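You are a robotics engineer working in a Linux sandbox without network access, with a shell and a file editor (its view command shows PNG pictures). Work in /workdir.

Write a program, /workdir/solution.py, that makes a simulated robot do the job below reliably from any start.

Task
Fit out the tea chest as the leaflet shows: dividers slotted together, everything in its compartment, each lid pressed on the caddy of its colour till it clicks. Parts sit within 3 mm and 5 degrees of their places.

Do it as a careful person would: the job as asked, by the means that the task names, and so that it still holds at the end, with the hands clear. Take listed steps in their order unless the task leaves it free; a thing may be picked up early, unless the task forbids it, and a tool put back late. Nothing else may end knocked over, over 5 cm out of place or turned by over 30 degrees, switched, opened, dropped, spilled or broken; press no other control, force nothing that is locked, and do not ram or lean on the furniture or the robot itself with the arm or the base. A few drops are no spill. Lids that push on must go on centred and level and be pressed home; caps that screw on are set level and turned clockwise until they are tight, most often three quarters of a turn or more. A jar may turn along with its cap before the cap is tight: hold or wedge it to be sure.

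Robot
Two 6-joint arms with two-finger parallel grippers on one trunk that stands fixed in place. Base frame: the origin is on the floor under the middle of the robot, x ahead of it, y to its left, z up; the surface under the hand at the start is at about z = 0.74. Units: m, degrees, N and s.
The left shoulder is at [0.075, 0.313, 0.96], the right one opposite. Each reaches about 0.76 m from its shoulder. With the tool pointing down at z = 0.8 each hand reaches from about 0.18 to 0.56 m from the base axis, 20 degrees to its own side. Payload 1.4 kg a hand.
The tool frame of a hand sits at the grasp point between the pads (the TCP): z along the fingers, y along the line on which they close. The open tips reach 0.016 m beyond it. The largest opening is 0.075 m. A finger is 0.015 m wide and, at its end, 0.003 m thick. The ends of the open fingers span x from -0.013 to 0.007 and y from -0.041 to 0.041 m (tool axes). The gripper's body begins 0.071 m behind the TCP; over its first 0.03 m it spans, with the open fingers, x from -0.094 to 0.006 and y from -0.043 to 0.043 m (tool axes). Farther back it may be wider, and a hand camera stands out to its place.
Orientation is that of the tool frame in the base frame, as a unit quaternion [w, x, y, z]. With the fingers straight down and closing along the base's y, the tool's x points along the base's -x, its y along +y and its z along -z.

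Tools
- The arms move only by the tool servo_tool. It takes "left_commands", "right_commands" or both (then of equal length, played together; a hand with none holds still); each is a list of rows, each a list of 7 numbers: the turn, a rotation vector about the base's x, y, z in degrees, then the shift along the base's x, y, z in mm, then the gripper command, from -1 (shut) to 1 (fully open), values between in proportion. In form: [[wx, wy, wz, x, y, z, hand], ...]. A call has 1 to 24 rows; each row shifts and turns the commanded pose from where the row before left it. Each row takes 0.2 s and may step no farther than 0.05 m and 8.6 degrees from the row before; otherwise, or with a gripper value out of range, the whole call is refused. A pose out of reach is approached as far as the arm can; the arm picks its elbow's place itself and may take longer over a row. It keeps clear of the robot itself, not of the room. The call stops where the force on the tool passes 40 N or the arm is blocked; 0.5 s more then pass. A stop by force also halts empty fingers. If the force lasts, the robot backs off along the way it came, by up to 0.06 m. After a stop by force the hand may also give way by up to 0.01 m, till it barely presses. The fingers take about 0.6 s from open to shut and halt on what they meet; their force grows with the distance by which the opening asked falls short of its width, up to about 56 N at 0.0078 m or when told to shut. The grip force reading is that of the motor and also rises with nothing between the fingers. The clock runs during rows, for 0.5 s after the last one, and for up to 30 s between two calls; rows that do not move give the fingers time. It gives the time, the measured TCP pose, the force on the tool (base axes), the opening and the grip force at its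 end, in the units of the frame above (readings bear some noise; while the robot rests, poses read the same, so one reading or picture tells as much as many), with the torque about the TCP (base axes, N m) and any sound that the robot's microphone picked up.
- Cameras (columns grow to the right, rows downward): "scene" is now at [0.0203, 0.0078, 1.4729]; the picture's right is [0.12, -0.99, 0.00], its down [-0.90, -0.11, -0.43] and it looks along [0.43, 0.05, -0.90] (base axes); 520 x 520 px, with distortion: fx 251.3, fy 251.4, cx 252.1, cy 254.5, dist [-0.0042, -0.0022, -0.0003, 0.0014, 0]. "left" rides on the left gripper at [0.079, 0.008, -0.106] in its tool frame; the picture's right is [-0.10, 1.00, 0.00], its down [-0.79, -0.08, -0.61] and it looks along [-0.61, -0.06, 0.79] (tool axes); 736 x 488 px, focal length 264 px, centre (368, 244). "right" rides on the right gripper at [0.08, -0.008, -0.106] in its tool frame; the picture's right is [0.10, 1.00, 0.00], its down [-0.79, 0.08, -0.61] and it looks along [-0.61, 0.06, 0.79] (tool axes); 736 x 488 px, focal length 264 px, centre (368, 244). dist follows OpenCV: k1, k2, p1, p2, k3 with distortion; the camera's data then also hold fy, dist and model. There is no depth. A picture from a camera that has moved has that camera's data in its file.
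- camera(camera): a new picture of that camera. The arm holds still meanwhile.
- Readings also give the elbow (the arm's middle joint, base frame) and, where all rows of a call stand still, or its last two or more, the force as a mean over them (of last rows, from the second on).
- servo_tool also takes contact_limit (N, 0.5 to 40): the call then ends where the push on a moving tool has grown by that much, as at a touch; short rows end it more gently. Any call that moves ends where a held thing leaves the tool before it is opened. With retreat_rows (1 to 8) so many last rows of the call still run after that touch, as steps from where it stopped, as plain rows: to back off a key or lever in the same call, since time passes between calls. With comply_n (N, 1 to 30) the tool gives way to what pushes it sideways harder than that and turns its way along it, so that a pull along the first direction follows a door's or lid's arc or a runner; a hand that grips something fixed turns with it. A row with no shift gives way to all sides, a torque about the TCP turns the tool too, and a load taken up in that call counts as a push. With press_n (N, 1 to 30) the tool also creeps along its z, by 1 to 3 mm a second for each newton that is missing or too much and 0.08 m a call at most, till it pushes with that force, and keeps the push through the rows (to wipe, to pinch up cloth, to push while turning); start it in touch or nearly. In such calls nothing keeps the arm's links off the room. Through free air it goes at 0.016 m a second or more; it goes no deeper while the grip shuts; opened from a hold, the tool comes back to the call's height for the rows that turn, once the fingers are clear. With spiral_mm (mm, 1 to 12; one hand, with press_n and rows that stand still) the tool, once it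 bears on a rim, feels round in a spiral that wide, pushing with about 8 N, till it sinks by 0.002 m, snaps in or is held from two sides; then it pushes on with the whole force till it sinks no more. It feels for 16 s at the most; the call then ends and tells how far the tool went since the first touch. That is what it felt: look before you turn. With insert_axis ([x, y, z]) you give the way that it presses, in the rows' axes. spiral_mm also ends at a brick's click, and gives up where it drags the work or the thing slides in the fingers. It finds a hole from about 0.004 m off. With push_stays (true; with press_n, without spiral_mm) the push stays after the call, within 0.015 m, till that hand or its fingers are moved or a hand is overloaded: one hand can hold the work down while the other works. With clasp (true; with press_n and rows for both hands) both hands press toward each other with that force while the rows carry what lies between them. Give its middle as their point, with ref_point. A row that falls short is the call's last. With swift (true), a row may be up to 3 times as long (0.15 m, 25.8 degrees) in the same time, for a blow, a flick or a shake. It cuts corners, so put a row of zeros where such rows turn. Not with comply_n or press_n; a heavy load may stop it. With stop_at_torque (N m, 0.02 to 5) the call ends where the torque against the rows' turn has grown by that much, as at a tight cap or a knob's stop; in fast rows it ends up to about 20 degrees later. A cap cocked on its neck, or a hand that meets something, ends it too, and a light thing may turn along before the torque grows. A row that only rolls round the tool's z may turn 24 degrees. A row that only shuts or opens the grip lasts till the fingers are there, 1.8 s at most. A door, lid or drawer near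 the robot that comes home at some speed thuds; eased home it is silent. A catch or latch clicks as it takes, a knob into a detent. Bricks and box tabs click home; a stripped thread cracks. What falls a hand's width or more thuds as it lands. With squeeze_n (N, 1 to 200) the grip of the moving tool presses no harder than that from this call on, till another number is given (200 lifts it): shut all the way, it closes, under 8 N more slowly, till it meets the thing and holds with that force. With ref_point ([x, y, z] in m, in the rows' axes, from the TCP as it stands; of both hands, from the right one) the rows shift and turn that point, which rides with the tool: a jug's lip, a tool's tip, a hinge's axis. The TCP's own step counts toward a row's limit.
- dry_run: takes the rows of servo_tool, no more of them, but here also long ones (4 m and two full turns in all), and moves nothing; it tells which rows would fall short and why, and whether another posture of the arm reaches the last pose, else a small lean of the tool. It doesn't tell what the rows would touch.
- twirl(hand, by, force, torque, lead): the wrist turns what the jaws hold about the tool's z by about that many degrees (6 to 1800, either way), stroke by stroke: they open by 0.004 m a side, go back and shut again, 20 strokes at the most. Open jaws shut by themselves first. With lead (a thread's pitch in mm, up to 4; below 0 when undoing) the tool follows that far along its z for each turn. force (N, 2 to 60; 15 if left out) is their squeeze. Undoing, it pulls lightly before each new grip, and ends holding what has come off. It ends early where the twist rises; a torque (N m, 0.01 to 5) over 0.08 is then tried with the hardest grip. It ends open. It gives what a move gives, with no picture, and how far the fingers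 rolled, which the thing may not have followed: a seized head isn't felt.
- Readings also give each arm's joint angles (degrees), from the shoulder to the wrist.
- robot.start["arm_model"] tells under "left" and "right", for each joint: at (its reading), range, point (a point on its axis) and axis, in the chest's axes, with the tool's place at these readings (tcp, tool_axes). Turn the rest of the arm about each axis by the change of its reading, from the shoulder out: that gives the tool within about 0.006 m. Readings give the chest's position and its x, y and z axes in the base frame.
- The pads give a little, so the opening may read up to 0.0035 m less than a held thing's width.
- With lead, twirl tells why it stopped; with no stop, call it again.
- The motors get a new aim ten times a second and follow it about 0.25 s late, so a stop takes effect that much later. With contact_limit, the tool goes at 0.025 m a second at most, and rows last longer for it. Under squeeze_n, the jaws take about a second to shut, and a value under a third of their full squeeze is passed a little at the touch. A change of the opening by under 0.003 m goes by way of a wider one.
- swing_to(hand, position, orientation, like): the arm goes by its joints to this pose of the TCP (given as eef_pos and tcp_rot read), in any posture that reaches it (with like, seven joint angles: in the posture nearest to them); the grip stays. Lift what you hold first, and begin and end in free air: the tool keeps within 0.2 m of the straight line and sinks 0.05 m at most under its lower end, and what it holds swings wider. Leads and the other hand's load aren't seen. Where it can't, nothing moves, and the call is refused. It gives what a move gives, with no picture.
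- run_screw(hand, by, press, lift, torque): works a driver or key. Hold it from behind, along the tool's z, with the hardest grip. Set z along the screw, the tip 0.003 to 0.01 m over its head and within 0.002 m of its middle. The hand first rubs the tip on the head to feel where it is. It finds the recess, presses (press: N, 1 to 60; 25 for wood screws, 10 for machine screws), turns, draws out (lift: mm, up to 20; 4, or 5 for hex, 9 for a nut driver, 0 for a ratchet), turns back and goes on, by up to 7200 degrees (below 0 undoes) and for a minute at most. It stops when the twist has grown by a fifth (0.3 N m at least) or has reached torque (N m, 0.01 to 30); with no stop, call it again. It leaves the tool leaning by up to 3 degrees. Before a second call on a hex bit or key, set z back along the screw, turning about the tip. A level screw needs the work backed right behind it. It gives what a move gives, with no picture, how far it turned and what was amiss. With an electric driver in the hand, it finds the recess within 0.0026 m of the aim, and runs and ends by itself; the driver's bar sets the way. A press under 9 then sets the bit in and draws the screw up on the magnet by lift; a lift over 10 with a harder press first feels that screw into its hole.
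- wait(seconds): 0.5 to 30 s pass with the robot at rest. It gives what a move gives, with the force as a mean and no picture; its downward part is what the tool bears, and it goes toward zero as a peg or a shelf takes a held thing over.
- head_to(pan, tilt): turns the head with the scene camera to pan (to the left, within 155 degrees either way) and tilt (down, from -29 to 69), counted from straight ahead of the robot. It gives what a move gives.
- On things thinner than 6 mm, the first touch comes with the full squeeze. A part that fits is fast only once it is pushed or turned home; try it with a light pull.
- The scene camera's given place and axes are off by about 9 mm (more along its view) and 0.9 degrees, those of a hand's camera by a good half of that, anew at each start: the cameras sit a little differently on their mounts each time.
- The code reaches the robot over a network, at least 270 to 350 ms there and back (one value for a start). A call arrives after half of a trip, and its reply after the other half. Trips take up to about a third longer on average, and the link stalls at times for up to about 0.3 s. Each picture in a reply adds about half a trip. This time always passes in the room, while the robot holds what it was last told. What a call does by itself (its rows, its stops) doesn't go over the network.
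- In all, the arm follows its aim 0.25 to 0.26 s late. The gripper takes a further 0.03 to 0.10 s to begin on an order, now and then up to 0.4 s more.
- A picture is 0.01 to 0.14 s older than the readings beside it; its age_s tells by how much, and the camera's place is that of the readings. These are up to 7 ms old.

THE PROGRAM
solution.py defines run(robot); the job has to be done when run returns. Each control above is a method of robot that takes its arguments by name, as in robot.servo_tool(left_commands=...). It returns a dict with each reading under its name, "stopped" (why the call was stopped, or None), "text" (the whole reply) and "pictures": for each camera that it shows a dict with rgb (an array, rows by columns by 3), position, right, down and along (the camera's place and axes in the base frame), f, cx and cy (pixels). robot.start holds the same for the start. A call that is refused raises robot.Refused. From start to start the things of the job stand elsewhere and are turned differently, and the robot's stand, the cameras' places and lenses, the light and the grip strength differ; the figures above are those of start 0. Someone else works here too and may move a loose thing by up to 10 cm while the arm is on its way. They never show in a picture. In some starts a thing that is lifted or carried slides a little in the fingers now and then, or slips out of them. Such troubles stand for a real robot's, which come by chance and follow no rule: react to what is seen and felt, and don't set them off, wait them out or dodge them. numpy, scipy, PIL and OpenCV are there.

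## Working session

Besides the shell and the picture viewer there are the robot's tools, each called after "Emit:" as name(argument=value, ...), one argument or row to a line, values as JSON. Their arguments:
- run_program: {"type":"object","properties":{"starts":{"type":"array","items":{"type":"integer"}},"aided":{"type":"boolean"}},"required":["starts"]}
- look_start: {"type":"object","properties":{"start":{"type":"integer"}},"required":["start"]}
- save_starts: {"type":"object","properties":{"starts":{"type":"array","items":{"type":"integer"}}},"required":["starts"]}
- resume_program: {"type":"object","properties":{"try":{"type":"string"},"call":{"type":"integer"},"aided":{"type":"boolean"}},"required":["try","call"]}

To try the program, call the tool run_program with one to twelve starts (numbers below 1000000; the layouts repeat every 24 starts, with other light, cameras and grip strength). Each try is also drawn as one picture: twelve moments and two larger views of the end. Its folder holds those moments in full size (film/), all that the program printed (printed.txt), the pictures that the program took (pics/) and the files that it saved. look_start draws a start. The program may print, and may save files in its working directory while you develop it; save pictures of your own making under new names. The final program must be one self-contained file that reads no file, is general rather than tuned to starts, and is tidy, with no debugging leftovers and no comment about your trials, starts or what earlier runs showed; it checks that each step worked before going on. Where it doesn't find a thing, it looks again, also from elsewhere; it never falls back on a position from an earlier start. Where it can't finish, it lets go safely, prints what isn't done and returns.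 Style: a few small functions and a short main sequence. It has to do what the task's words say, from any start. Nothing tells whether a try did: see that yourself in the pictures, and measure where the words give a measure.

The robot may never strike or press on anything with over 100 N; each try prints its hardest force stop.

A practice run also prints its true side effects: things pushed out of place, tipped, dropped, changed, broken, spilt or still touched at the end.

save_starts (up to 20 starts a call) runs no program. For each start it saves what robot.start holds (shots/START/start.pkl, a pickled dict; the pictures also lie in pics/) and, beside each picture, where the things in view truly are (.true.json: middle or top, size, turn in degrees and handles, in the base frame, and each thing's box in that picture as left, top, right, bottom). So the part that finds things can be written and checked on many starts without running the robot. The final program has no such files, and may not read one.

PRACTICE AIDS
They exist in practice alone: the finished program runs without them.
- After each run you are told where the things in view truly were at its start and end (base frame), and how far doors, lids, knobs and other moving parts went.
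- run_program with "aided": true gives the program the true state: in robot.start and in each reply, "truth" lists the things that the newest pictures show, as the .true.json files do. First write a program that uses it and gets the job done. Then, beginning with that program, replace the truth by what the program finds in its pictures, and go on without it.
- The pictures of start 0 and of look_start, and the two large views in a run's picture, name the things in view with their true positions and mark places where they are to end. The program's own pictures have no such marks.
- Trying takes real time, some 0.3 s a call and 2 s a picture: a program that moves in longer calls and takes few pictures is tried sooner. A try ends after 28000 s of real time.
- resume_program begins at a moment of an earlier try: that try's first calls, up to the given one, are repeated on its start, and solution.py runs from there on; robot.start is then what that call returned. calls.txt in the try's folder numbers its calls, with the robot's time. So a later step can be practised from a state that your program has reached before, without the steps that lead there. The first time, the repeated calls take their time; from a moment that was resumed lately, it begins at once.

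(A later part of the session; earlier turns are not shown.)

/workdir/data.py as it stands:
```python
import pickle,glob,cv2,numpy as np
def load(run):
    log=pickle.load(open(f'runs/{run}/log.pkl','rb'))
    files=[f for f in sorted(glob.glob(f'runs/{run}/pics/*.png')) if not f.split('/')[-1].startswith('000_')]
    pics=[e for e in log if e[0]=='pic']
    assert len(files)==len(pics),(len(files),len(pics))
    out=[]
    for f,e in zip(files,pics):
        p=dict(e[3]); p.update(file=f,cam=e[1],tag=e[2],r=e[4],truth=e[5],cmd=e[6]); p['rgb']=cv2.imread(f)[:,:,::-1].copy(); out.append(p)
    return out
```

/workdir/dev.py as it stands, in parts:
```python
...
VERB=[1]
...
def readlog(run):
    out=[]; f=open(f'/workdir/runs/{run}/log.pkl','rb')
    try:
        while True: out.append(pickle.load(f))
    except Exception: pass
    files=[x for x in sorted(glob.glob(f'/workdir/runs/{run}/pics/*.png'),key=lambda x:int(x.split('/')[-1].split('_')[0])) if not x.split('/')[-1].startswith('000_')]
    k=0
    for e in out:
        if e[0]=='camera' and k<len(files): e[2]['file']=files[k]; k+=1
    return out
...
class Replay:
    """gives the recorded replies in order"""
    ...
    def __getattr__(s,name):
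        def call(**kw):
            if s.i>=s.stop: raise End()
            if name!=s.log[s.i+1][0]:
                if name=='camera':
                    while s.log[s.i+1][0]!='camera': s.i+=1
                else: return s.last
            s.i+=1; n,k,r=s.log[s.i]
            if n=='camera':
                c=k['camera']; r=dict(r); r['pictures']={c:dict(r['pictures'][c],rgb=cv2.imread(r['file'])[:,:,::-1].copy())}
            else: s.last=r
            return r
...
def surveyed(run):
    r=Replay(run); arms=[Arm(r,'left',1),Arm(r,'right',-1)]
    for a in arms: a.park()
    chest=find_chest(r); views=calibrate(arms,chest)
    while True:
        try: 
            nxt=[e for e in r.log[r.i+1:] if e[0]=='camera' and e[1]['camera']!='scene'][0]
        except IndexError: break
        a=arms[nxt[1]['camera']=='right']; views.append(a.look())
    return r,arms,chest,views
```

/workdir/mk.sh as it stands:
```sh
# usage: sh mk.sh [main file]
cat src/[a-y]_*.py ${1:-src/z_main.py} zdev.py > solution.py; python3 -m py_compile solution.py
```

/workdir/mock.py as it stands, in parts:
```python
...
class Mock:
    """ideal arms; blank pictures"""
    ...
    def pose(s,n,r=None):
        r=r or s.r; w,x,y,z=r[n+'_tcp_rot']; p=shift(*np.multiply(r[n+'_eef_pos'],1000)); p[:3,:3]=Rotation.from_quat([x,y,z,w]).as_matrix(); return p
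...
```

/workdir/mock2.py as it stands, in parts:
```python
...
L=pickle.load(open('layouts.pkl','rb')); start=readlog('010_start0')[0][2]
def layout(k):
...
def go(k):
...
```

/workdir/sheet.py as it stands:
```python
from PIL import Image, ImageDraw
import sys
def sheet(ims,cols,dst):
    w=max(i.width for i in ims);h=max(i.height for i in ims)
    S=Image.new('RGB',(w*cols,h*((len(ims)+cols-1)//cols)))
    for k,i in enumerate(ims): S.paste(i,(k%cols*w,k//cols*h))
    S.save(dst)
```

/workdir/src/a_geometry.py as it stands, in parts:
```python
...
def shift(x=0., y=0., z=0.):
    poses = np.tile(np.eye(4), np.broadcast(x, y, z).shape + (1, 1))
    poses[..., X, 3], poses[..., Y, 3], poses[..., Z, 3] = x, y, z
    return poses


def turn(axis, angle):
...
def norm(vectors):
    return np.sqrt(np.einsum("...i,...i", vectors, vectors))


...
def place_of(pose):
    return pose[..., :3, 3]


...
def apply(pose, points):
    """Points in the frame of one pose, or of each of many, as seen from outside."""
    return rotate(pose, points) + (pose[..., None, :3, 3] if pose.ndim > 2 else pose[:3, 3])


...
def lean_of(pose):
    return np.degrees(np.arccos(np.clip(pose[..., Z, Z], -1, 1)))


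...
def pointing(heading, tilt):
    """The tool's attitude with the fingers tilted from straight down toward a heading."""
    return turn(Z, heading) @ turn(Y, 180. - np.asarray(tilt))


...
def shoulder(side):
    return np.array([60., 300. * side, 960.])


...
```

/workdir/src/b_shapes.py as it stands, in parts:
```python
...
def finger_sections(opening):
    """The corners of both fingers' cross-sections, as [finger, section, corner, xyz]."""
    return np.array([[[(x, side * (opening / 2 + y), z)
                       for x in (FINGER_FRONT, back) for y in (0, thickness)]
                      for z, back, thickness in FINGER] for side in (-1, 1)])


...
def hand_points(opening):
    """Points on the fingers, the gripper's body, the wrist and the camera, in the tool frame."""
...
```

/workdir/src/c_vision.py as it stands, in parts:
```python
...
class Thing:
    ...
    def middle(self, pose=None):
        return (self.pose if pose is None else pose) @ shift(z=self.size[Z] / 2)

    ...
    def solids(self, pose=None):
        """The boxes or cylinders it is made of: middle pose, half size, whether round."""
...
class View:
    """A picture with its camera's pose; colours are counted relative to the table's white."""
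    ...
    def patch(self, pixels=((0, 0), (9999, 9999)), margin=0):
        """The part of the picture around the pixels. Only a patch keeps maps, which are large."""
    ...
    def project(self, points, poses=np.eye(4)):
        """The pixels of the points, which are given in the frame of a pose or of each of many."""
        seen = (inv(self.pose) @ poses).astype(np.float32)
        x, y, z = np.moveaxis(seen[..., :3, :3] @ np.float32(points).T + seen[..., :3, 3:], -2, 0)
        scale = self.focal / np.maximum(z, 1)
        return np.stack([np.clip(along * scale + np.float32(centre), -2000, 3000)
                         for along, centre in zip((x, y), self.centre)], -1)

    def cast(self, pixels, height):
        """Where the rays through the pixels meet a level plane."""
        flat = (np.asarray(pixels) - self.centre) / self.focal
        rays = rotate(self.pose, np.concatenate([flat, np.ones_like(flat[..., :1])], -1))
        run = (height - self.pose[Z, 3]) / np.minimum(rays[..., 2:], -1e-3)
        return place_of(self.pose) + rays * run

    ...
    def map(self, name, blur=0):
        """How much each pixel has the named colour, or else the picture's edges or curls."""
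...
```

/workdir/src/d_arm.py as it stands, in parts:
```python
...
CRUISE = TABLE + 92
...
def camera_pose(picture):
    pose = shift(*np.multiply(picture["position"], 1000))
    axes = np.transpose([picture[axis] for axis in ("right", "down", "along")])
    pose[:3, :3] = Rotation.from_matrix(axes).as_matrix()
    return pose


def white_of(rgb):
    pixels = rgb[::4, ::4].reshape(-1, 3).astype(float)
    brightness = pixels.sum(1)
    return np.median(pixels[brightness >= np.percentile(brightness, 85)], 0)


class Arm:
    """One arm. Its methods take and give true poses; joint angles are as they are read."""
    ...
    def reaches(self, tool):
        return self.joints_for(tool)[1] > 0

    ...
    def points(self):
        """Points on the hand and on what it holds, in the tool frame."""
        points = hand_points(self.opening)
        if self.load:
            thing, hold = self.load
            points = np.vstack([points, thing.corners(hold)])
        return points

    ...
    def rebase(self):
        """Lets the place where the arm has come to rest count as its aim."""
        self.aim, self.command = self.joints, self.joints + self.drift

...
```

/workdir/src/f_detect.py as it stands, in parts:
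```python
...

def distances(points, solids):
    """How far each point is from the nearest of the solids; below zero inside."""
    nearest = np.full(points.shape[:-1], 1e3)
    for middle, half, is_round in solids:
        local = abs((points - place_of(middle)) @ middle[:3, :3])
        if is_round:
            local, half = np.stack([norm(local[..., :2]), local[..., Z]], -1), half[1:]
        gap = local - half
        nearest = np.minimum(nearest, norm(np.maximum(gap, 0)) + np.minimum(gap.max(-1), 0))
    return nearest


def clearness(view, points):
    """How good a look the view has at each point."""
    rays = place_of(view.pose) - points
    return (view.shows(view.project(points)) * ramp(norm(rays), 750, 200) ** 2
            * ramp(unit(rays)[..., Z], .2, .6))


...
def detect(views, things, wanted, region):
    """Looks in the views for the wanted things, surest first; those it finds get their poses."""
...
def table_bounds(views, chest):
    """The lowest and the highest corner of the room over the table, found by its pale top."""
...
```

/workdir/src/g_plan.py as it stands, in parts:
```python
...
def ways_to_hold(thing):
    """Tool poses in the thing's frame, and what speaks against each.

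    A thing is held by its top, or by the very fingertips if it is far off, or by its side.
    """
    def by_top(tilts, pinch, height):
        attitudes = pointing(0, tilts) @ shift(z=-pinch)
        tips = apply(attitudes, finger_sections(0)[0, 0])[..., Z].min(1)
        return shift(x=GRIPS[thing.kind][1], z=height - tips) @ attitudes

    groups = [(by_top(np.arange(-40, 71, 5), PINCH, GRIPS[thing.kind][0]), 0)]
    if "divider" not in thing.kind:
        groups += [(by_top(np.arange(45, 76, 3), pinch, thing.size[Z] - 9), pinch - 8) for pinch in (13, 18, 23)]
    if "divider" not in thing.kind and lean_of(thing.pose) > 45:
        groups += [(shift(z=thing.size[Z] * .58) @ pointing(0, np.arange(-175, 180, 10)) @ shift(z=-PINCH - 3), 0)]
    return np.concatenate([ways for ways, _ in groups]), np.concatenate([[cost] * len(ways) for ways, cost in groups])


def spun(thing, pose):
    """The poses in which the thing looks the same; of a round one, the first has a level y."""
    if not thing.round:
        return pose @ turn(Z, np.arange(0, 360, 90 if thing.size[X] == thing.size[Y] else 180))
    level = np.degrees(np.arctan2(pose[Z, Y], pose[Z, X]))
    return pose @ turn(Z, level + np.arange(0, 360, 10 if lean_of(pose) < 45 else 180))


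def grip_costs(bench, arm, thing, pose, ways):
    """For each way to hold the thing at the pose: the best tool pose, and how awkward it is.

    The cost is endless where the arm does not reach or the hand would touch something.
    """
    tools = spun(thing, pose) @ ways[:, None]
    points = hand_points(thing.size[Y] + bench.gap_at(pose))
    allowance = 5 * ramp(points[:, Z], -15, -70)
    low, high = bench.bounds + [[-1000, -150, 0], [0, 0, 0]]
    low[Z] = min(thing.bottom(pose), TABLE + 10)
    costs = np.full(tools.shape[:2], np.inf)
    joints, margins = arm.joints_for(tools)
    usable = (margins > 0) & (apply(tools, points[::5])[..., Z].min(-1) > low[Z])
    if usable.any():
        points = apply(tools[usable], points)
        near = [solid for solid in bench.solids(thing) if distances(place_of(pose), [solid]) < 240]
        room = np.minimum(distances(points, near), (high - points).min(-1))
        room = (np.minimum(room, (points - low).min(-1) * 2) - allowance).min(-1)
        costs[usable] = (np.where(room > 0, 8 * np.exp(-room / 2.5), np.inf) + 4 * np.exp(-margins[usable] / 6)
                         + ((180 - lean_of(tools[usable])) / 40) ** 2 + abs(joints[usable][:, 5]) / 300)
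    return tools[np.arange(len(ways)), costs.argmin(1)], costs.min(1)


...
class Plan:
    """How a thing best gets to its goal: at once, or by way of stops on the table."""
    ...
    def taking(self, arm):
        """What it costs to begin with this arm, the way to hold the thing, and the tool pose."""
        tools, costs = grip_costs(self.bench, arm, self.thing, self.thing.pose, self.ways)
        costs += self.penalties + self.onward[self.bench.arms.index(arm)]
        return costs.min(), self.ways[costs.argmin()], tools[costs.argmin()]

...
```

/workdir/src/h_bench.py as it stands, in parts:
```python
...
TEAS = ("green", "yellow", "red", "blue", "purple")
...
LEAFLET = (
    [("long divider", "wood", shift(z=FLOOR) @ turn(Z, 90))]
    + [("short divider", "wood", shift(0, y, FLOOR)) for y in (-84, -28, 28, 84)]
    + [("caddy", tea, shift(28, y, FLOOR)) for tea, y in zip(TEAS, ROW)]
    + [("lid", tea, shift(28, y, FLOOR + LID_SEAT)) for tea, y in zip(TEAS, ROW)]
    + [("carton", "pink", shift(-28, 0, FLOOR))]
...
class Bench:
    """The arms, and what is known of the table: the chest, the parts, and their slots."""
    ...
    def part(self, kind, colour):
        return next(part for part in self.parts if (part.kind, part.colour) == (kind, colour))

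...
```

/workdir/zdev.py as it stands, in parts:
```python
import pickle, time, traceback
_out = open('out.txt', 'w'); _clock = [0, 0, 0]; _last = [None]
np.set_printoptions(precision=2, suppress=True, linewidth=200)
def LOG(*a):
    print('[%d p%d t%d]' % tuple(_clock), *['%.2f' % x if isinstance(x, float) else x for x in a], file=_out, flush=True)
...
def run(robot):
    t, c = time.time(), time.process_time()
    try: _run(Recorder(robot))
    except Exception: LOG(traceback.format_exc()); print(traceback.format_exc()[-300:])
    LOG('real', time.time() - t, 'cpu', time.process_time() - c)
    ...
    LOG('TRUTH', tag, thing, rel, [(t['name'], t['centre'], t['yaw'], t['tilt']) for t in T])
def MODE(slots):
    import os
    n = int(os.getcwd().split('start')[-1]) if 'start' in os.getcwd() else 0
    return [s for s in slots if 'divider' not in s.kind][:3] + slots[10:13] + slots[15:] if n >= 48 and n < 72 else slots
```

```bash
cd /workdir; cat > t5.py <<'E'
import sys; sys.argv=sys.argv[:1]
from mock2 import *
R=Mock(start); b=dev.Bench(R)
for k in range(24):
    P=layout(k); ld=[p for p in P if p.kind=='long divider'][0]
    far=[(str(p),place_of(p.pose).round().tolist(),round(min(norm((place_of(p.pose)-shoulder(s))[:2]) for s in(1,-1)))) for p in P]
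    print(k,sum(p.kind=='lid' for p in P),[f for f in far if f[2]>(620 if 'lid' in f[0] else 700)])
a=b.arms[1]
for kind,h in(('lid',7),('lid',10),('lid',2.5),('caddy',51),('caddy',41)):
  for tilt in range(40,78,4):
    att=pointing(0,tilt)@shift(z=-8); tips=apply(att,finger_sections(0)[0,0])[:,2].min()
    r=np.arange(500,850); T=shift(60+r,-300,740+h-tips)@att
    ok=a.reaches(T); print(kind,h,tilt,r[ok].max(),'low %.1f'%(apply(T[0],hand_points(60))[:,2].min()-740),end=' | ')
  print()
E
timeout 200 python3 t5.py
```

```text
0 1 [('blue caddy', [776.0, -388.0, 740.0], 721)]
1 1 [('red caddy', [722.0, -531.0, 740.0], 701)]
2 1 [('green caddy', [813.0, -375.0, 740.0], 757)]
3 2 [('blue caddy', [773.0, -362.0, 740.0], 716)]
4 1 [('green lid', [778.0, -393.0, 740.0], 724)]
5 4 [('blue caddy', [787.0, -172.0, 740.0], 738)]
6 1 [('white jar', [767.0, 178.0, 740.0], 717)]
7 1 []
8 4 [('yellow caddy', [804.0, -436.0, 740.0], 756), ('green lid', [590.0, -650.0, 740.0], 635)]
9 1 []
10 1 [('green caddy', [780.0, -297.0, 740.0], 720), ('pink carton', [736.0, 501.0, 740.0], 705)]
11 1 []
12 1 [('red caddy', [785.0, -420.0, 740.0], 735)]
13 2 []
14 2 []
15 2 [('purple caddy', [775.0, -535.0, 740.0], 753)]
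16 3 []
17 2 []
18 2 []
19 4 [('yellow caddy', [706.0, -607.0, 740.0], 715), ('red caddy', [797.0, -386.0, 740.0], 742), ('blue lid', [730.0, -470.0, 740.0], 691)]
20 1 [('white jar', [772.0, 296.0, 740.0], 712)]
21 2 []
22 1 [('white jar', [712.0, 561.0, 740.0], 702)]
23 1 [('green lid', [759.0, -405.0, 740.0], 707)]
lid 7 40 659 low 7.0 | lid 7 44 675 low 7.0 | lid 7 48 689 low 7.0 | lid 7 52 702 low 7.0 | lid 7 56 714 low -1.5 | lid 7 60 725 low -11.4 | lid 7 64 735 low -21.3 | lid 7 68 743 low -31.1 | lid 7 72 749 low -40.6 | lid 7 76 754 low -49.9 | 
lid 10 40 659 low 10.0 | lid 10 44 674 low 10.0 | lid 10 48 689 low 10.0 | lid 10 52 702 low 10.0 | lid 10 56 714 low 1.5 | lid 10 60 725 low -8.4 | lid 10 64 735 low -18.3 | lid 10 68 743 low -28.1 | lid 10 72 750 low -37.6 | lid 10 76 754 low -46.9 | 
lid 2.5 40 660 low 2.5 | lid 2.5 44 675 low 2.5 | lid 2.5 48 689 low 2.5 | lid 2.5 52 702 low 2.5 | lid 2.5 56 714 low -6.0 | lid 2.5 60 725 low -15.9 | lid 2.5 64 734 low -25.8 | lid 2.5 68 742 low -35.6 | lid 2.5 72 748 low -45.1 | lid 2.5 76 753 low -54.4 | 
caddy 51 40 656 low 51.0 | caddy 51 44 672 low 51.0 | caddy 51 48 687 low 51.0 | caddy 51 52 702 low 51.0 | caddy 51 56 715 low 42.5 | caddy 51 60 727 low 32.6 | caddy 51 64 738 low 22.7 | caddy 51 68 747 low 12.9 | caddy 51 72 755 low 3.4 | caddy 51 76 761 low -5.9 | 
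caddy 41 40 657 low 41.0 | caddy 41 44 673 low 41.0 | caddy 41 48 688 low 41.0 | caddy 41 52 702 low 41.0 | caddy 41 56 715 low 32.5 | caddy 41 60 727 low 22.6 | caddy 41 64 737 low 12.7 | caddy 41 68 746 low 2.9 | caddy 41 72 754 low -6.6 | caddy 41 76 760 low -15.9 | 
```

```bash
cd /workdir; ls shots | tr '\n' ' '; cat > t6.py <<'E'
import sys; sys.argv=sys.argv[:1]
from mock2 import *
from dev import Fit as RealFit
out={}
for k in range(24):
    P=layout(k); s=pickle.load(open(f'shots/{k}/start.pkl','rb')); p=s['pictures']['scene']
    v=View(p,camera_pose(p),white_of(p['rgb'])).patch(); res=[]; out[k]={}
    ld=[q for q in P if q.kind=='long divider'][0]; c=place_of(ld.pose)+[25.5,-213,0]
    for tea in TEAS:
        known=[q for q in P if q.kind=='lid' and q.colour==tea]
        m=(v.map(tea)>.4).astype('u1'); n,lab,st,cen=cv2.connectedComponentsWithStats(m)
        cad=[q for q in P if q.kind=='caddy' and q.colour==tea][0]; best=None
        for i in range(1,n):
            w=v.cast(cen[i],755)
            if st[i,4]<15 or not(c[0]-250<w[0]<870 and -780<w[1]<c[1]-120) or norm(cen[i]-v.project(place_of(cad.middle())[None])[0])<11 or (w[0]>c[0]+170 and w[1]>c[1]-230): continue
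            if best is None or st[i,4]>best[0]: best=(st[i,4],w)
        w=place_of(known[0].pose) if known else best and best[1]
        if w is None: res.append(tea+' ?'); continue
        out[k][tea]=w[:2]
        res.append('%s%s %d'%(tea,'*' if known else '',norm((w-shoulder(-1))[:2])))
    print(k,res)
pickle.dump(out,open('lids.pkl','wb'))
E
timeout 200 python3 t6.py
```

```text
0 1 10 11 12 13 14 15 16 17 18 19 2 20 21 22 23 3 4 5 6 7 8 9 0 ['green* 316', 'yellow 286', 'red 412', 'blue 491', 'purple 252']
1 ['green* 427', 'yellow 298', 'red ?', 'blue 291', 'purple 377']
2 ['green* 264', 'yellow 504', 'red 396', 'blue 484', 'purple 377']
3 ['green* 366', 'yellow* 435', 'red 404', 'blue 492', 'purple ?']
4 ['green* 723', 'yellow ?', 'red ?', 'blue 514', 'purple 517']
5 ['green* 416', 'yellow* 306', 'red* 482', 'blue* 397', 'purple 409']
6 ['green* 488', 'yellow ?', 'red 412', 'blue 271', 'purple 292']
7 ['green* 265', 'yellow 260', 'red ?', 'blue 445', 'purple ?']
8 ['green* 635', 'yellow* 419', 'red* 390', 'blue* 312', 'purple ?']
9 ['green* 297', 'yellow 425', 'red ?', 'blue 498', 'purple ?']
10 ['green* 352', 'yellow 250', 'red 383', 'blue ?', 'purple ?']
11 ['green* 285', 'yellow 537', 'red 390', 'blue 302', 'purple 337']
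12 ['green* 328', 'yellow 444', 'red 358', 'blue ?', 'purple 606']
13 ['green* 422', 'yellow* 344', 'red 386', 'blue 359', 'purple ?']
14 ['green* 582', 'yellow* 488', 'red 500', 'blue 272', 'purple 644']
15 ['green* 436', 'yellow* 260', 'red 405', 'blue 370', 'purple ?']
16 ['green* 421', 'yellow* 482', 'red* 401', 'blue 244', 'purple 621']
17 ['green* 439', 'yellow* 318', 'red 259', 'blue 371', 'purple 401']
18 ['green* 422', 'yellow* 327', 'red 378', 'blue 328', 'purple 250']
19 ['green* 510', 'yellow* 373', 'red* 301', 'blue* 691', 'purple 470']
20 ['green* 515', 'yellow 318', 'red 380', 'blue 560', 'purple 452']
21 ['green* 393', 'yellow* 321', 'red ?', 'blue 313', 'purple 312']
22 ['green* 326', 'yellow 233', 'red 418', 'blue ?', 'purple 295']
23 ['green* 706', 'yellow ?', 'red 383', 'blue 249', 'purple 364']
```

```bash
cd /workdir; grep -A4 Traceback runs/010_start5/out.txt | head; ls runs/010_start5 | head -50 | tr '\n' ' '; cat > prof.py <<'E'
import sys; a=sys.argv[1:]; sys.argv=sys.argv[:1]
from mock2 import *
import cProfile,pstats
cProfile.run('go(int(a[0]))','v/prof'); pstats.Stats('v/prof').sort_stats('cumtime').print_stats(22)
E
timeout 300 python3 prof.py 1 | cut -c1-150 | tail -32
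```

```text
[97 p40 t215] Traceback (most recent call last):
  File "solution.py", line 1374, in run
    try: _run(Recorder(robot))
         ~~~~^^^^^^^^^^^^^^^^^
  File "solution.py", line 1301, in run
calls.txt f026.jpg f027.jpg f028.jpg f029.jpg f030.jpg f031.jpg f032.jpg f033.jpg f034.jpg f035.jpg f036.jpg f037.jpg f038.jpg f039.jpg f040.jpg film film.png log.pkl out.txt pics printed.txt solution.py Mon Dec 21 22:05:09 2026    v/prof

         5334112 function calls (5334092 primitive calls) in 107.882 seconds

   Ordered by: cumulative time
   List reduced from 453 to 22 due to restriction <22>

   ncalls  tottime  percall  cumtime  percall filename:lineno(function)
        1    0.000    0.000  107.882  107.882 {built-in method builtins.exec}
        1    0.000    0.000  107.882  107.882 <string>:1(<module>)
        1    0.000    0.000  107.882  107.882 /workdir/mock2.py:19(go)
       20    0.000    0.000  107.797    5.390 <string>:49(fill)
       24    0.002    0.000  107.794    4.491 <string>:23(advance)
     1198    2.715    0.002   97.778    0.082 <string>:1168(grip_costs)
     1100    0.319    0.000   93.178    0.085 <string>:1218(putting)
       24    0.001    0.000   92.877    3.870 <string>:8(choose)
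       29    0.012    0.000   90.554    3.123 <string>:1207(__init__)
    22923   29.773    0.001   83.098    0.004 <string>:1011(distances)
    85051   45.396    0.001   45.396    0.001 {method 'reduce' of 'numpy.ufunc' objects}
    45444    0.084    0.000   39.102    0.001 {method 'max' of 'numpy.ndarray' objects}
    75060    2.987    0.000   12.631    0.000 <string>:58(norm)
    75060    9.449    0.000    9.449    0.000 {built-in method numpy._core._multiarray_umath.c_einsum}
    12365    0.027    0.000    6.318    0.001 {method 'min' of 'numpy.ndarray' objects}
       20    0.000    0.000    5.400    0.270 /workdir/mock2.py:26(take)
       20    0.004    0.000    5.388    0.269 <string>:1397(take)
       98    0.033    0.000    4.957    0.051 <string>:1224(taking)
     3141    0.488    0.000    3.827    0.001 <string>:687(joints_for)
```

```bash
cd /workdir; python3 - <<'E'
def sub(f,a,b):
    s=open(f).read(); assert s.count(a)==1,(f,a); open(f,'w').write(s.replace(a,b))
f='src/f_detect.py'; s=open(f).read()
a=s.index('def distances('); b=s.index('def clearness')
s=s[:a]+'''def distances(points, solids):
    """About how far each point is from the nearest of the solids; below zero inside."""
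    columns = np.ascontiguousarray(points.reshape(-1, 3).T)
    nearest = np.full(columns.shape[1], 1e3)
    for middle, half, is_round in solids:
        x, y, z = abs(middle[:3, :3].T @ (columns - middle[:3, 3:]))
        aside = np.sqrt(x * x + y * y) - half[X] if is_round else np.maximum(x - half[X], y - half[Y])
        nearest = np.minimum(nearest, np.maximum(aside, z - half[Z]))
    return nearest.reshape(points.shape[:-1])


'''+s[b:]
open(f,'w').write(s)
f='src/g_plan.py'
sub(f,'''        near = [solid for solid in bench.solids(thing) if distances(place_of(pose), [solid]) < 240]
        room = np.minimum(distances(points, near), (high - points).min(-1))
        room = (np.minimum(room, (points - low).min(-1) * 2) - allowance).min(-1)
''','''        near = [solid for solid in bench.solids(thing) if distances(place_of(pose), [solid]) < 200]
        x, y, z = np.moveaxis(points, -1, 0)
        room = np.minimum.reduce([high[X] - x, high[Y] - y, y - low[Y], 3 * (z - low[Z])])
        room[z < CRUISE] = np.minimum(room[z < CRUISE], distances(points[z < CRUISE], near))
        room = (room - allowance).min(-1)
''')
sub(f,'''[(by_top(np.arange(45, 76, 3), pinch, thing.size[Z] - 9), pinch - 8) for pinch in (13, 18, 23)]''',
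'''[(by_top(tilts, pinch, thing.size[Z] - 8), pinch - 8) for pinch in (13, 19, 25)]''')
sub(f,'''    if "divider" not in thing.kind:
        groups''','''    if "divider" not in thing.kind:
        tilts = np.arange(48, 57) if thing.kind == "lid" else np.arange(58, 75, 2)
        groups''')
s=open('zdev.py').read()
a=s.index('def MODE(')
s=s[:a]+'''def MODE(slots):
    import os
    LOG('cwd', os.getcwd())
    n = [k for k in range(24) if pickle.load(open(f'/workdir/shots/{k}/start.pkl', 'rb'))['left_eef_pos'] == _last[1]['left_eef_pos']]
    LOG('start', n)
    return slots[5:8] + slots[10:13] + slots[15:] if n and n[0] in (0, 1, 8, 13) else slots
'''
s=s.replace('_last = [None]','_last = [None, None]').replace("    t, c = time.time(), time.process_time()\n","    t, c = time.time(), time.process_time(); _last[1] = robot.start\n")
open('zdev.py','w').write(s)
E
sh mk.sh; (timeout 550 python3 mock2.py 3 4 6 7 9 10 11 12 13 > v/m1.txt 2>&1 &  timeout 550 python3 mock2.py 14 15 16 17 18 19 20 21 22 23 > v/m2.txt 2>&1; wait); cat v/m1.txt v/m2.txt | cut -c1-500
```

```text
3 [514.  33.] wolo:l4>4 wosh:l24>24 wosh:l14>14 wosh:l9>9 wosh:l4>4 grca:r24>24,l14>14 yeca:r34>34 reca:r29>29 blca:r59>59,r24>24 puca:r19>19 grli:r0>0,l14>14 yeli:r34>34 pica:l39>39,l9>9 amja:l24>24 whja:l19>19 amja:l4>4 calls 236 pics 114 rows 1778 cpu 37
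4 [514. -67.] wolo:l14>14 wosh:r34>34 wosh:l29>29 wosh:l19>19 wosh:l14>14 grca:r39>39,l19>19 yeca:r24>24 reca:r24>24 blca:r19>19 puca:r9>9 grli:r54>54,l19>19 pica:l29>29 amja:l29>29,r4>4 whja:l29>29 whja:l24>24 amja:l49>49,l9>9 calls 236 pics 114 rows 1757 cpu 45
6 [ 564. -117.] wolo:r19>19 wosh:r29>29 wosh:r44>44 wosh:l39>39 wosh:l29>29 grca:r49>49,r29>29 yeca:r29>29 reca:r29>29 blca:r19>19 puca:r19>19 grli:r34>34 pica:l9>9,r14>14 amja:l4>4,r9>9 whja:l44>44,r19>19 whja:l59>59,r19>19 amja:l49>49,r24>24 calls 266 pics 118 rows 2029 cpu 40
7 [ 514. -117.] wolo:r9>9 wosh:r19>19 wosh:r34>34 wosh:l29>29 wosh:l19>19 grca:r24>24 yeca:r44>44,r19>19 reca:r29>29 blca:r19>19 puca:r9>9 grli:r24>24 pica:l24>24,r4>4 amja:l0>0,r4>4 whja:l39>39,r19>19 whja:l49>49,r5>5 amja:l14>14 calls 248 pics 116 rows 1917 cpu 42
9 [514.  33.] wolo:l4>4 wosh:l24>24 wosh:l14>14 wosh:l9>9 wosh:l4>4 grca:r14>14,l14>14 yeca:r49>49,l14>14 reca:r44>44,l19>19 blca:r39>39,r24>24 puca:r19>19 grli:l14>14 pica:l19>19 amja:l24>24 whja:l19>19 whja:l49>49,l19>19 amja:l39>39,l4>4 calls 255 pics 118 rows 1932 cpu 43
10 [514.  33.] wolo:l4>4 wosh:l24>24 wosh:l14>14 wosh:l9>9 wosh:l4>4 grca:r64>64,l14>14 yeca:r4>4,l14>14 reca:r29>29 blca:r24>24 puca:r29>29 grli:r0>0,l14>14 pica:l64>64,l9>9 amja:l24>24 whja:l34>34 whja:l39>39,l19>19 amja:l34>34 calls 249 pics 116 rows 1851 cpu 40
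11 [514.  33.] wolo:l4>4 wosh:l24>24 wosh:l14>14 wosh:l9>9 wosh:l4>4 grca:r9>9,l14>14 yeca:r4>4,l14>14 reca:r29>29 blca:r24>24 puca:r34>34 grli:l14>14 pica:l9>9 amja:l24>24 whja:l19>19 whja:l49>49,l19>19 amja:l24>24 calls 228 pics 112 rows 1701 cpu 38
12 [514. -67.] wolo:l14>14 wosh:r34>34 wosh:l29>29 wosh:l19>19 wosh:l14>14 grca:r34>34 yeca:r24>24 reca:r64>64,r19>19 blca:r19>19 puca:r9>9 grli:r29>29 pica:l29>29 amja:l4>4,r4>4 whja:l29>29 whja:l34>34 amja:l29>29 calls 214 pics 110 rows 1603 cpu 36
13 [514. -67.] wolo:l14>14 wosh:r34>34 wosh:l29>29 wosh:l19>19 wosh:l14>14 grca:r29>29 yeca:r34>34 reca:r19>19 blca:r19>19 puca:r9>9 grli:r29>29 yeli:r24>24 pica:l29>29 amja:l34>34,r4>4 whja:l29>29 whja:l29>29 calls 210 pics 108 rows 1569 cpu 31
14 [514.  33.] wolo:l4>4 wosh:l24>24 wosh:l14>14 wosh:l9>9 wosh:l4>4 grca:r19>19,l14>14 yeca:r0>0,l14>14 reca:r29>29 blca:r24>24 puca:r19>19 grli:r24>24,l14>14 yeli:l19>19 pica:l54>54,l9>9 amja:l24>24 whja:l19>19 amja:l44>45,l4>4 calls 242 pics 116 rows 1830 cpu 35
Trying again: the white jar is out of reach.
15 [ 514. -117.] wolo:r9>9 wosh:r19>19 wosh:r34>34 wosh:l29>29 wosh:l19>19 grca:r24>24 yeca:r19>19 reca:r29>29 blca:r14>14 puca:r71>71,r9>9 grli:r24>24 yeli:r19>19 pica:l4>4,r4>4 amja:l0>0,r4>4 whja:l0>0,r19>19 **whja: amja:l44>44,r14>14 calls 246 pics 116 rows 1912 cpu 48
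16 [514.  33.] wolo:l4>4 wosh:l24>24 wosh:l14>14 wosh:l9>9 wosh:l4>4 grca:r19>19,l14>14 yeca:r34>34 reca:r29>29 blca:r24>24 puca:r19>19 grli:r0>0,l14>14 yeli:l19>19 reli:r29>29 pica:l39>39,l9>9 amja:l24>24 whja:l19>19 calls 225 pics 112 rows 1680 cpu 26
Trying again: the red caddy is out of reach.
17 [514. -67.] wolo:l14>14 wosh:r34>34 wosh:l29>29 wosh:l19>19 wosh:l14>14 grca:r34>34 yeca:r24>24 **reca: blca:r24>24 puca:r9>9 grli:r29>29 yeli:r24>24 pica:l59>59,r9>9 amja:l9>9,r4>4 whja:l29>29 whja:l34>34 amja:l24>24 calls 219 pics 110 rows 1658 cpu 37
18 [514. -67.] wolo:l14>14 wosh:r34>34 wosh:l29>29 wosh:l19>19 wosh:l14>14 grca:r29>29 yeca:r24>24 reca:r44>44,r19>19 blca:r39>39,r14>14 puca:r9>9 grli:r29>29 yeli:r24>24 pica:l34>34 amja:l49>49,r4>4 whja:l29>29 whja:l44>44,r5>5 calls 237 pics 114 rows 1754 cpu 34
19 [ 564. -117.] wolo:r19>19 wosh:r29>29 wosh:r44>44 wosh:l39>39 wosh:l29>29 grca:r29>29 yeca:r59>59,r29>29 reca:r69>69,r24>24 blca:r24>24 puca:r19>19 grli:r34>34 yeli:r29>29 reli:r24>24 blli:r49>49,r24>24 pica:l14>14,r14>14 amja:l34>34,r9>9 whja:l9>9,r29>29 whja:l49>49,r29>29 amja:l49>49,r24>24 calls 316 pics 140 rows 2370 cpu 50
20 [564. -17.] wolo:l29>29 wosh:l39>39 wosh:l29>29 wosh:l24>24 wosh:l14>14 grca:r0>0,l24>24 yeca:r0>0,l29>29 reca:r39>39 blca:r59>59,r29>29 puca:r24>24 grli:r14>14,l24>24 pica:l29>29 amja:l14>14,r14>14 whja:l29>29 whja:l59>59,l19>19 amja:l54>54,l14>14 calls 266 pics 120 rows 1991 cpu 46
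21 [514.  33.] wolo:l4>4 wosh:l24>24 wosh:l14>14 wosh:l9>9 wosh:l4>4 grca:r0>0,l14>14 yeca:r9>9,l14>14 reca:r29>29 blca:r29>29 puca:r24>24 grli:r0>0,l14>14 yeli:l34>34 amja:l24>24 whja:l19>19 whja:l44>44,l4>4 amja:l4>4 calls 235 pics 114 rows 1759 cpu 41
22 [514. 133.] wolo:l0>0 wosh:l9>9 wosh:l4>4 wosh:l4>4 wosh:l4>4 grca:r44>44,l9>9 yeca:r4>4,l9>9 reca:r4>4,l14>14 blca:r34>34 puca:r29>29 grli:r0>0,l9>9 pica:l34>34 amja:l14>14 whja:l5>5 whja:l54>54,l19>19 amja:l19>19 calls 245 pics 116 rows 1876 cpu 35
23 [514. -67.] wolo:l14>14 wosh:r34>34 wosh:l29>29 wosh:l19>19 wosh:l14>14 grca:r29>29 yeca:r24>24 reca:r24>24 blca:r14>14 puca:r29>29 grli:r53>53,l19>19 pica:l29>29 amja:l24>24,r4>4 whja:l29>29 whja:l19>19 amja:l49>49,l9>9 calls 224 pics 112 rows 1696 cpu 32
```

```bash
cd /workdir; cat > t5.py <<'E'
import sys; sys.argv=sys.argv[:1]
from mock2 import *
R=Mock(start); b=dev.Bench(R)
for k in (1,5,14,15,17):
    b.parts=layout(k); print([t for t in L[k] if t['tilt']>60])
    ld=b.part('long divider','wood'); b.chest=Thing('chest','brown',shift(ld.pose[0,3]+25.5,ld.pose[1,3]-213,740)); c=place_of(b.chest.pose)
    b.bounds=c+np.array([[-232,-600,0],[485,600,1000]])
    th=[p for p in b.parts if lean_of(p.pose)>60][0]; mid=th.middle()
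    goal=[s for s in b.slots if (s.kind,s.colour)==(th.kind,th.colour)][0].place
    plan=dev.Plan(b,th,b.chest.pose@goal); out=[]
    for h in range(0,360,30):
        th.pose=shift(*place_of(mid))@turn(Z,h)@turn(Y,90)@shift(z=-th.size[2]/2)
        out.append('%d:%.0f/%.0f'%(h,min(plan.taking(a)[0] for a in b.arms),min(dev.grip_costs(b,a,th,th.pose,plan.ways)[1].min() for a in b.arms)))
    print(k,c,th,place_of(mid),out,plan.remaining[-12:].round())
E
timeout 200 python3 t5.py
```

```text
[{'name': 'honey jar', 'centre': [0.705, 0.34, 0.761], 'size': [0.042, 0.042, 0.058], 'yaw': -81.0, 'tilt': 90, 'foot_top_z': [0.736, 0.785]}]
1 [513.5 -67.  740. ] amber jar [705. 340. 761.] ['0:15/1', '30:16/2', '60:inf/inf', '90:inf/inf', '120:inf/inf', '150:10/2', '180:9/1', '210:9/1', '240:inf/inf', '270:inf/inf', '300:inf/inf', '330:17/3'] [13. 16. 17. 17. 17. 17. 17. 13. 13. 13. 13. 13.]
[{'name': 'honey jar', 'centre': [0.562, 0.629, 0.761], 'size': [0.042, 0.042, 0.058], 'yaw': -1.0, 'tilt': 90, 'foot_top_z': [0.731, 0.79], 'box': [417, 323, 452, 347]}]
5 [513.5 133.  740. ] amber jar [562. 629. 761.] ['0:20/1', '30:21/2', '60:inf/inf', '90:26/4', '120:inf/inf', '150:inf/inf', '180:11/1', '210:18/3', '240:inf/inf', '270:9/3', '300:inf/inf', '330:inf/inf'] [19. 21. 21. 19. 21. 20. 16. 17. 15. 14. 19. 16.]
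[{'name': 'honey jar', 'centre': [0.51, 0.523, 0.761], 'size': [0.042, 0.042, 0.058], 'yaw': 0.0, 'tilt': 90, 'foot_top_z': [0.736, 0.785], 'box': [553, 230, 614, 261]}]
14 [513.5  33.  740. ] amber jar [510. 523. 761.] ['0:13/0', '30:13/0', '60:13/0', '90:13/0', '120:13/0', '150:13/0', '180:9/0', '210:13/0', '240:13/0', '270:9/0', '300:13/0', '330:13/0'] [12. 14. 17. 17. 17. 17. 14. 13. 12. 12. 12. 12.]
[{'name': 'creamer jar', 'centre': [0.629, 0.383, 0.761], 'size': [0.042, 0.042, 0.058], 'yaw': 178.0, 'tilt': 90, 'foot_top_z': [0.731, 0.79]}]
15 [ 513.5 -117.   740. ] white jar [629. 383. 761.] ['0:12/1', '30:12/1', '60:13/1', '90:inf/inf', '120:inf/inf', '150:17/5', '180:12/0', '210:7/1', '240:7/1', '270:inf/inf', '300:inf/inf', '330:14/3'] [11. 14. 15. 15. 15. 15. 11. 11. 11. 11. 11. 11.]
[{'name': 'red tea caddy', 'centre': [0.614, -0.547, 0.763], 'size': [0.046, 0.046, 0.06], 'yaw': -179.0, 'tilt': 90, 'foot_top_z': [0.731, 0.794], 'box': [40, 327, 90, 352]}]
17 [513.5 -67.  740. ] red caddy [ 614. -547.  763.] ['0:17/5', '30:inf/inf', '60:inf/inf', '90:inf/inf', '120:inf/inf', '150:10/2', '180:18/5', '210:inf/inf', '240:inf/inf', '270:inf/inf', '300:inf/inf', '330:17/4'] [12. 13. 16. 16. 16. 16. 16. 12. 12. 12. 12. 12.]
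```

```bash
cd /workdir; sed -i 's/np.arange(0, 360, 10 if lean_of(pose) < 45 else 180)/np.arange(0, 360, 10)/' src/g_plan.py; timeout 200 python3 t5.py | grep -v name; cat > t7.py <<'E'
from dev import *
for run in sys.argv[1:]:
    VERB[0]=0; r,arms,chest,views=surveyed(run); P=[Thing(k,c) for k,c,_ in LEAFLET]; bounds=table_bounds(views,chest); t=time.process_time()
    detect(views,P+[chest],P,np.minimum(bounds[:,:2],860).T)
    print(run,'%.0fs'%(time.process_time()-t),'missing',[str(p) for p in P if p.pose is None],'lying',[(str(p),place_of(p.middle()),p.pose[:3,2]) for p in P if p.pose is not None and lean_of(p.pose)>45],'shorts',sorted(round(p.pose[1,3]) for p in P[1:5] if p.pose is not None),flush=True)
    pickle.dump((chest.pose,bounds,[(p.kind,p.colour,p.pose) for p in P]),open(f'v/det_{run}.pkl','wb'))
E
(timeout 500 python3 t7.py 008_start25 008_start29 010_start5 008_start32 > v/m1.txt 2>&1 &  timeout 500 python3 t7.py 008_start39 008_start41 010_start6 > v/m2.txt 2>&1; wait); cat v/m1.txt v/m2.txt
```

```text
1 [513.5 -67.  740. ] amber jar [705. 340. 761.] ['0:15/1', '30:15/1', '60:16/2', '90:22/9', '120:16/2', '150:9/1', '180:9/1', '210:9/1', '240:10/2', '270:22/1', '300:17/4', '330:15/1'] [13. 14. 17. 17. 17. 15. 15. 13. 13. 13. 13. 13.]
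5 [513.5 133.  740. ] amber jar [562. 629. 761.] ['0:18/1', '30:21/2', '60:inf/inf', '90:23/4', '120:16/2', '150:15/1', '180:11/1', '210:17/2', '240:inf/inf', '270:9/3', '300:18/1', '330:18/1'] [19. 21. 21. 19. 21. 20. 16. 15. 15. 14. 16. 15.]
14 [513.5  33.  740. ] amber jar [510. 523. 761.] ['0:13/0', '30:13/0', '60:13/0', '90:13/0', '120:13/0', '150:10/0', '180:9/0', '210:13/0', '240:13/0', '270:9/0', '300:10/0', '330:13/0'] [12. 14. 17. 17. 17. 17. 14. 13. 12. 12. 12. 12.]
15 [ 513.5 -117.   740. ] white jar [629. 383. 761.] ['0:12/1', '30:12/1', '60:13/1', '90:12/1', '120:12/1', '150:11/1', '180:12/0', '210:7/1', '240:7/1', '270:8/1', '300:12/1', '330:12/1'] [11. 12. 15. 15. 15. 15. 11. 11. 11. 11. 11. 11.]
17 [513.5 -67.  740. ] red caddy [ 614. -547.  763.] ['0:14/1', '30:inf/inf', '60:inf/inf', '90:16/4', '120:15/3', '150:10/2', '180:15/3', '210:inf/inf', '240:46/4', '270:16/4', '300:18/5', '330:17/4'] [12. 12. 15. 16. 15. 14. 13. 12. 12. 12. 12. 12.]
Traceback (most recent call last):
  File "/workdir/t7.py", line 3, in <module>
    VERB[0]=0; r,arms,chest,views=surveyed(run); P=[Thing(k,c) for k,c,_ in LEAFLET]; bounds=table_bounds(views,chest); t=time.process_time()
                                  ~~~~~~~~^^^^^
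  File "/workdir/dev.py", line 70, in surveyed
    chest=find_chest(r); views=calibrate(arms,chest)
                               ~~~~~~~~~^^^^^^^^^^^^
  File "<string>", line 945, in calibrate
  File "<string>", line 792, in travel
  File "<string>", line 755, in move
dev.Setback: the left arm did not get where it was sent
Traceback (most recent call last):
  File "/workdir/t7.py", line 3, in <module>
    VERB[0]=0; r,arms,chest,views=surveyed(run); P=[Thing(k,c) for k,c,_ in LEAFLET]; bounds=table_bounds(views,chest); t=time.process_time()
                                  ~~~~~~~~^^^^^
  File "/workdir/dev.py", line 70, in surveyed
    chest=find_chest(r); views=calibrate(arms,chest)
                               ~~~~~~~~~^^^^^^^^^^^^
  File "<string>", line 945, in calibrate
  File "<string>", line 792, in travel
  File "<string>", line 755, in move
dev.Setback: the left arm did not get where it was sent
```

```bash
cd /workdir; python3 - <<'E'
s=open('dev.py').read()
s=s.replace("    r=Replay(run); arms=[Arm","    Arm.move=lambda s,p:s.rebase()\n    r=Replay(run); arms=[Arm")
s=s.replace("    while True:\n        try: \n            nxt=","    while len(views)<24:\n        try: \n            nxt=")
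open('dev.py','w').write(s)
E
(timeout 500 python3 t7.py 008_start25 008_start29 009_start5 008_start32 > v/m1.txt 2>&1 &  timeout 500 python3 t7.py 008_start39 008_start41 009_start6 > v/m2.txt 2>&1; wait); cat v/m1.txt v/m2.txt
```

```text
008_start25 20s missing [] lying [('amber jar', array([698.89, 343.81, 756.38]), array([ 0.98,  0.18, -0.03]))] shorts [186, 237, 288, 337]
008_start29 34s missing [] lying [('amber jar', array([551.3 , 633.96, 758.53]), array([ 0.04,  1.  , -0.03]))] shorts [390, 440, 539, 735]
009_start5 19s missing ['amber jar'] lying [('amber jar', array([554.51, 634.02, 758.72]), array([ 0.04,  1.  , -0.02]))] shorts [390, 441, 490, 540]
008_start32 32s missing ['amber jar'] lying [] shorts [-716, 139, 189, 239]
008_start39 23s missing ['amber jar'] lying [('white jar', array([616.81, 387.87, 755.94]), array([ 0.03,  1.  , -0.02]))] shorts [-761, 140, 239, 289]
008_start41 28s missing [] lying [('red caddy', array([ 610.01, -548.95,  762.49]), array([ 0.02, -1.  ,  0.03]))] shorts [186, 234, 284, 336]
009_start6 28s missing [] lying [] shorts [-711, 144, 194, 242]
```

```bash
cd /workdir; sed -i 's/; t=time.process_time()$/; t=time.process_time(); VERB[0]=int(os.environ.get("V",0))/' t7.py; (V=1 timeout 500 python3 t7.py 009_start6 009_start5 > v/m1.txt 2>&1 &  V=1 timeout 500 python3 t7.py 008_start39 008_start32 > v/m2.txt 2>&1; wait); grep -h "short\|amber" v/m1.txt v/m2.txt | grep -v True | cut -c1-170; python3 -c "
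import pickle
L=pickle.load(open('layouts.pkl','rb'))
for k in (6,5,15,8): print(k,[(t['name'],t['centre'],t['tilt']) for t in L[k] if 'honey' in t['name'] or 'carton' in t['name']])"
```

```text
examine wood short divider False [409.95 141.61 764.9 ] 0.78 [457.75 143.89 763.86   0.36  -0.39   0.6 ]
examine wood short divider False [500.97 195.06 764.9 ] 0.77 [ 457.21  243.45  763.77    1.12   -5.65 -179.44]
examine wood short divider False [500.97 195.06 764.9 ] 0.75 [457.65 194.53 765.43  -0.39   0.16   0.25]
examine wood short divider False [561.65 482.37 764.9 ] 0.37 [542.53 488.05 763.95  -0.13   0.24   0.12]
examine wood short divider False [ 698.18 -713.63  764.9 ] 0.45 [ 689.27 -710.73  762.59   -0.8     1.09   -0.7 ]
examine wood short divider False [ 637.5  -706.95  764.9 ] 0.45 [ 688.96 -709.4   763.9    -0.46    0.46    0.01]
examine wood short divider False [632.45 482.37 764.9 ] 0.39 [547.68 488.13 762.77   0.18   0.03   0.3 ]
examine wood short divider False [597.05 482.37 764.9 ] 0.38 [543.4  487.66 763.15   0.    -0.1    0.36]
examine amber jar False [708.3  388.83 775.9 ] 0.60 [726.71 401.51 763.04   0.8   -1.58  -3.39]
examine amber jar False [460.52 355.42 775.9 ] 0.57 [468.09 373.95 769.65   5.91 -11.69   4.92]
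examine amber jar False [485.8  -92.24 775.9 ] 0 
examine amber jar False [ 597.05 -152.38  775.9 ] 0 
examine amber jar False [ 602.11 -219.19  775.9 ] 0 
009_start6 27s missing [] lying [] shorts [-711, 144, 194, 242]
examine wood short divider False [350.24 438.01 764.9 ] 0.77 [397.61 440.64 766.77   0.09   0.24  -0.15]
examine wood short divider False [446.13 391.08 764.9 ] 0.68 [457.03 345.38 765.23  -0.42   0.34   0.15]
examine wood short divider False [410.8  391.08 764.9 ] 0.76 [397.53 390.37 766.46  -0.25   0.34  -0.08]
examine wood short divider False [415.85 491.64 764.9 ] 0.85 [ 398.31  540.09  766.72   -0.46    1.32 -179.82]
examine wood short divider False [415.85 491.64 764.9 ] 0.84 [398.2  489.83 765.91   0.9   -0.06   0.  ]
examine amber jar False [542.03 612.31 775.9 ] 0 
examine amber jar False [557.17 645.83 775.9 ] 0 
examine amber jar False [496.61 478.23 775.9 ] 0.37 [505.17 495.5  778.39  11.24 -14.35  -8.  ]
examine amber jar False [531.94 116.22 775.9 ] 0 
examine amber jar False [ 592.5  -379.87  775.9 ] 0 
examine amber jar False [531.94  62.59 775.9 ] 0 
009_start5 20s missing ['amber jar'] lying [('amber jar', array([554.51, 634.02, 758.72]), array([ 0.04,  1.  , -0.02]))] shorts [390, 441, 490, 540]
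examine wood short divider False [380.4  138.32 764.9 ] 0.74 [392.81 140.51 764.96  -1.06   0.11  -0.33]
examine wood short divider False [375.35 292.   764.9 ] 0.74 [392.73 289.03 764.65   0.44   0.2   -0.04]
examine wood short divider False [ 627.77 -716.92  764.9 ] 0.81 [ 615.19 -760.66  767.86    0.53    1.36  116.69]
examine wood short divider False [ 627.77 -716.92  764.9 ] 0.43 [ 621.88 -719.6   761.28   -0.17    0.29   -0.36]
examine wood short divider False [360.21 479.08 764.9 ] 0.08 [241.19 510.02 764.13   0.    -0.6  133.87]
examine wood short divider False [ 663.11 -716.92  764.9 ] 0.43 [ 622.03 -719.81  761.12   -0.16    0.23   -0.29]
examine wood short divider False [415.74 238.55 764.9 ] 0.82 [395.46 238.98 767.2    0.44   0.67  -0.2 ]
examine amber jar False [304.67 298.68 775.9 ] 0.42 [291.69 312.62 767.05   8.97  -8.15 -18.09]
examine amber jar False [693.4  265.27 775.9 ] 0.64 [707.92 274.67 764.7    0.13  -1.67  -3.03]
examine amber jar False [405.64 118.28 775.9 ] 0 
examine amber jar False [ 521.76 -195.75  775.9 ] 0 
examine amber jar False [ 521.76 -142.3   775.9 ] 0 
examine amber jar False [ 420.79 -102.21  775.9 ] 0 
008_start39 22s missing ['amber jar'] lying [('white jar', array([616.81, 387.87, 755.94]), array([ 0.03,  1.  , -0.02]))] shorts [-761, 140, 239, 289]
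examine wood short divider False [424.71 138.88 764.9 ] 0.80 [401.69 139.12 764.95  -1.07   0.77  -0.49]
examine wood short divider False [414.59 239.44 764.9 ] 0.86 [401.28 238.91 762.45  -0.02   0.53   0.29]
examine wood short divider False [647.42 480.78 764.9 ] 0.39 [670.02 484.83 763.29  -0.07   0.01  -0.05]
examine wood short divider False [ 682.85 -719.22  764.9 ] 0.43 [ 733.43 -715.99  763.     -0.      0.17   -0.32]
examine wood short divider False [409.53 185.8  764.9 ] 0.77 [401.95 189.64 765.69  -0.91   0.12   0.02]
examine wood short divider False [ 632.23 -719.22  764.9 ] 0.42 [ 732.82 -714.47  764.83    0.04   -0.59    0.41]
examine wood short divider False [ 718.28 -719.22  764.9 ] 0.42 [ 733.3  -715.21  763.96    0.06   -0.46    0.25]
examine wood short divider False [708.16 480.78 764.9 ] 0.37 [643.43 485.11 762.95  -0.02  -0.05   0.14]
examine amber jar False [ 647.42 -149.39  775.9 ] 0.52 [ 663.34 -141.19  761.28    0.05   -1.23    0.04]
examine amber jar False [313.36 185.8  775.9 ] 0.31 [294.18 179.48 765.6    0.46  -0.8    8.13]
examine amber jar False [ 429.77 -491.29  775.9 ] 0 
examine amber jar False [ 784.08 -444.36  775.9 ] 0 
examine amber jar False [ 531.   -142.69  775.9 ] 0 
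examine amber jar False [ 429.77 -135.98  775.9 ] 0 
examine amber jar False [ 531.   -196.32  775.9 ] 0 
008_start32 33s missing ['amber jar'] lying [] shorts [-716, 139, 189, 239]
6 [('honey jar', [0.465, 0.367, 0.769], 0), ('pink sugar carton', [0.559, 0.339, 0.774], 13), ('honey jar', [0.721, 0.392, 0.769], 0)]
5 [('honey jar', [0.51, 0.491, 0.777], 0), ('pink sugar carton', [0.641, 0.623, 0.769], 0), ('honey jar', [0.562, 0.629, 0.761], 90)]
15 [('honey jar', [0.718, 0.272, 0.769], 0), ('pink sugar carton', [0.455, 0.379, 0.769], 0), ('honey jar', [0.309, 0.308, 0.772], 13)]
8 [('honey jar', [0.662, -0.143, 0.769], 0), ('pink sugar carton', [0.684, 0.373, 0.769], 0), ('honey jar', [0.302, 0.179, 0.769], 0)]
```

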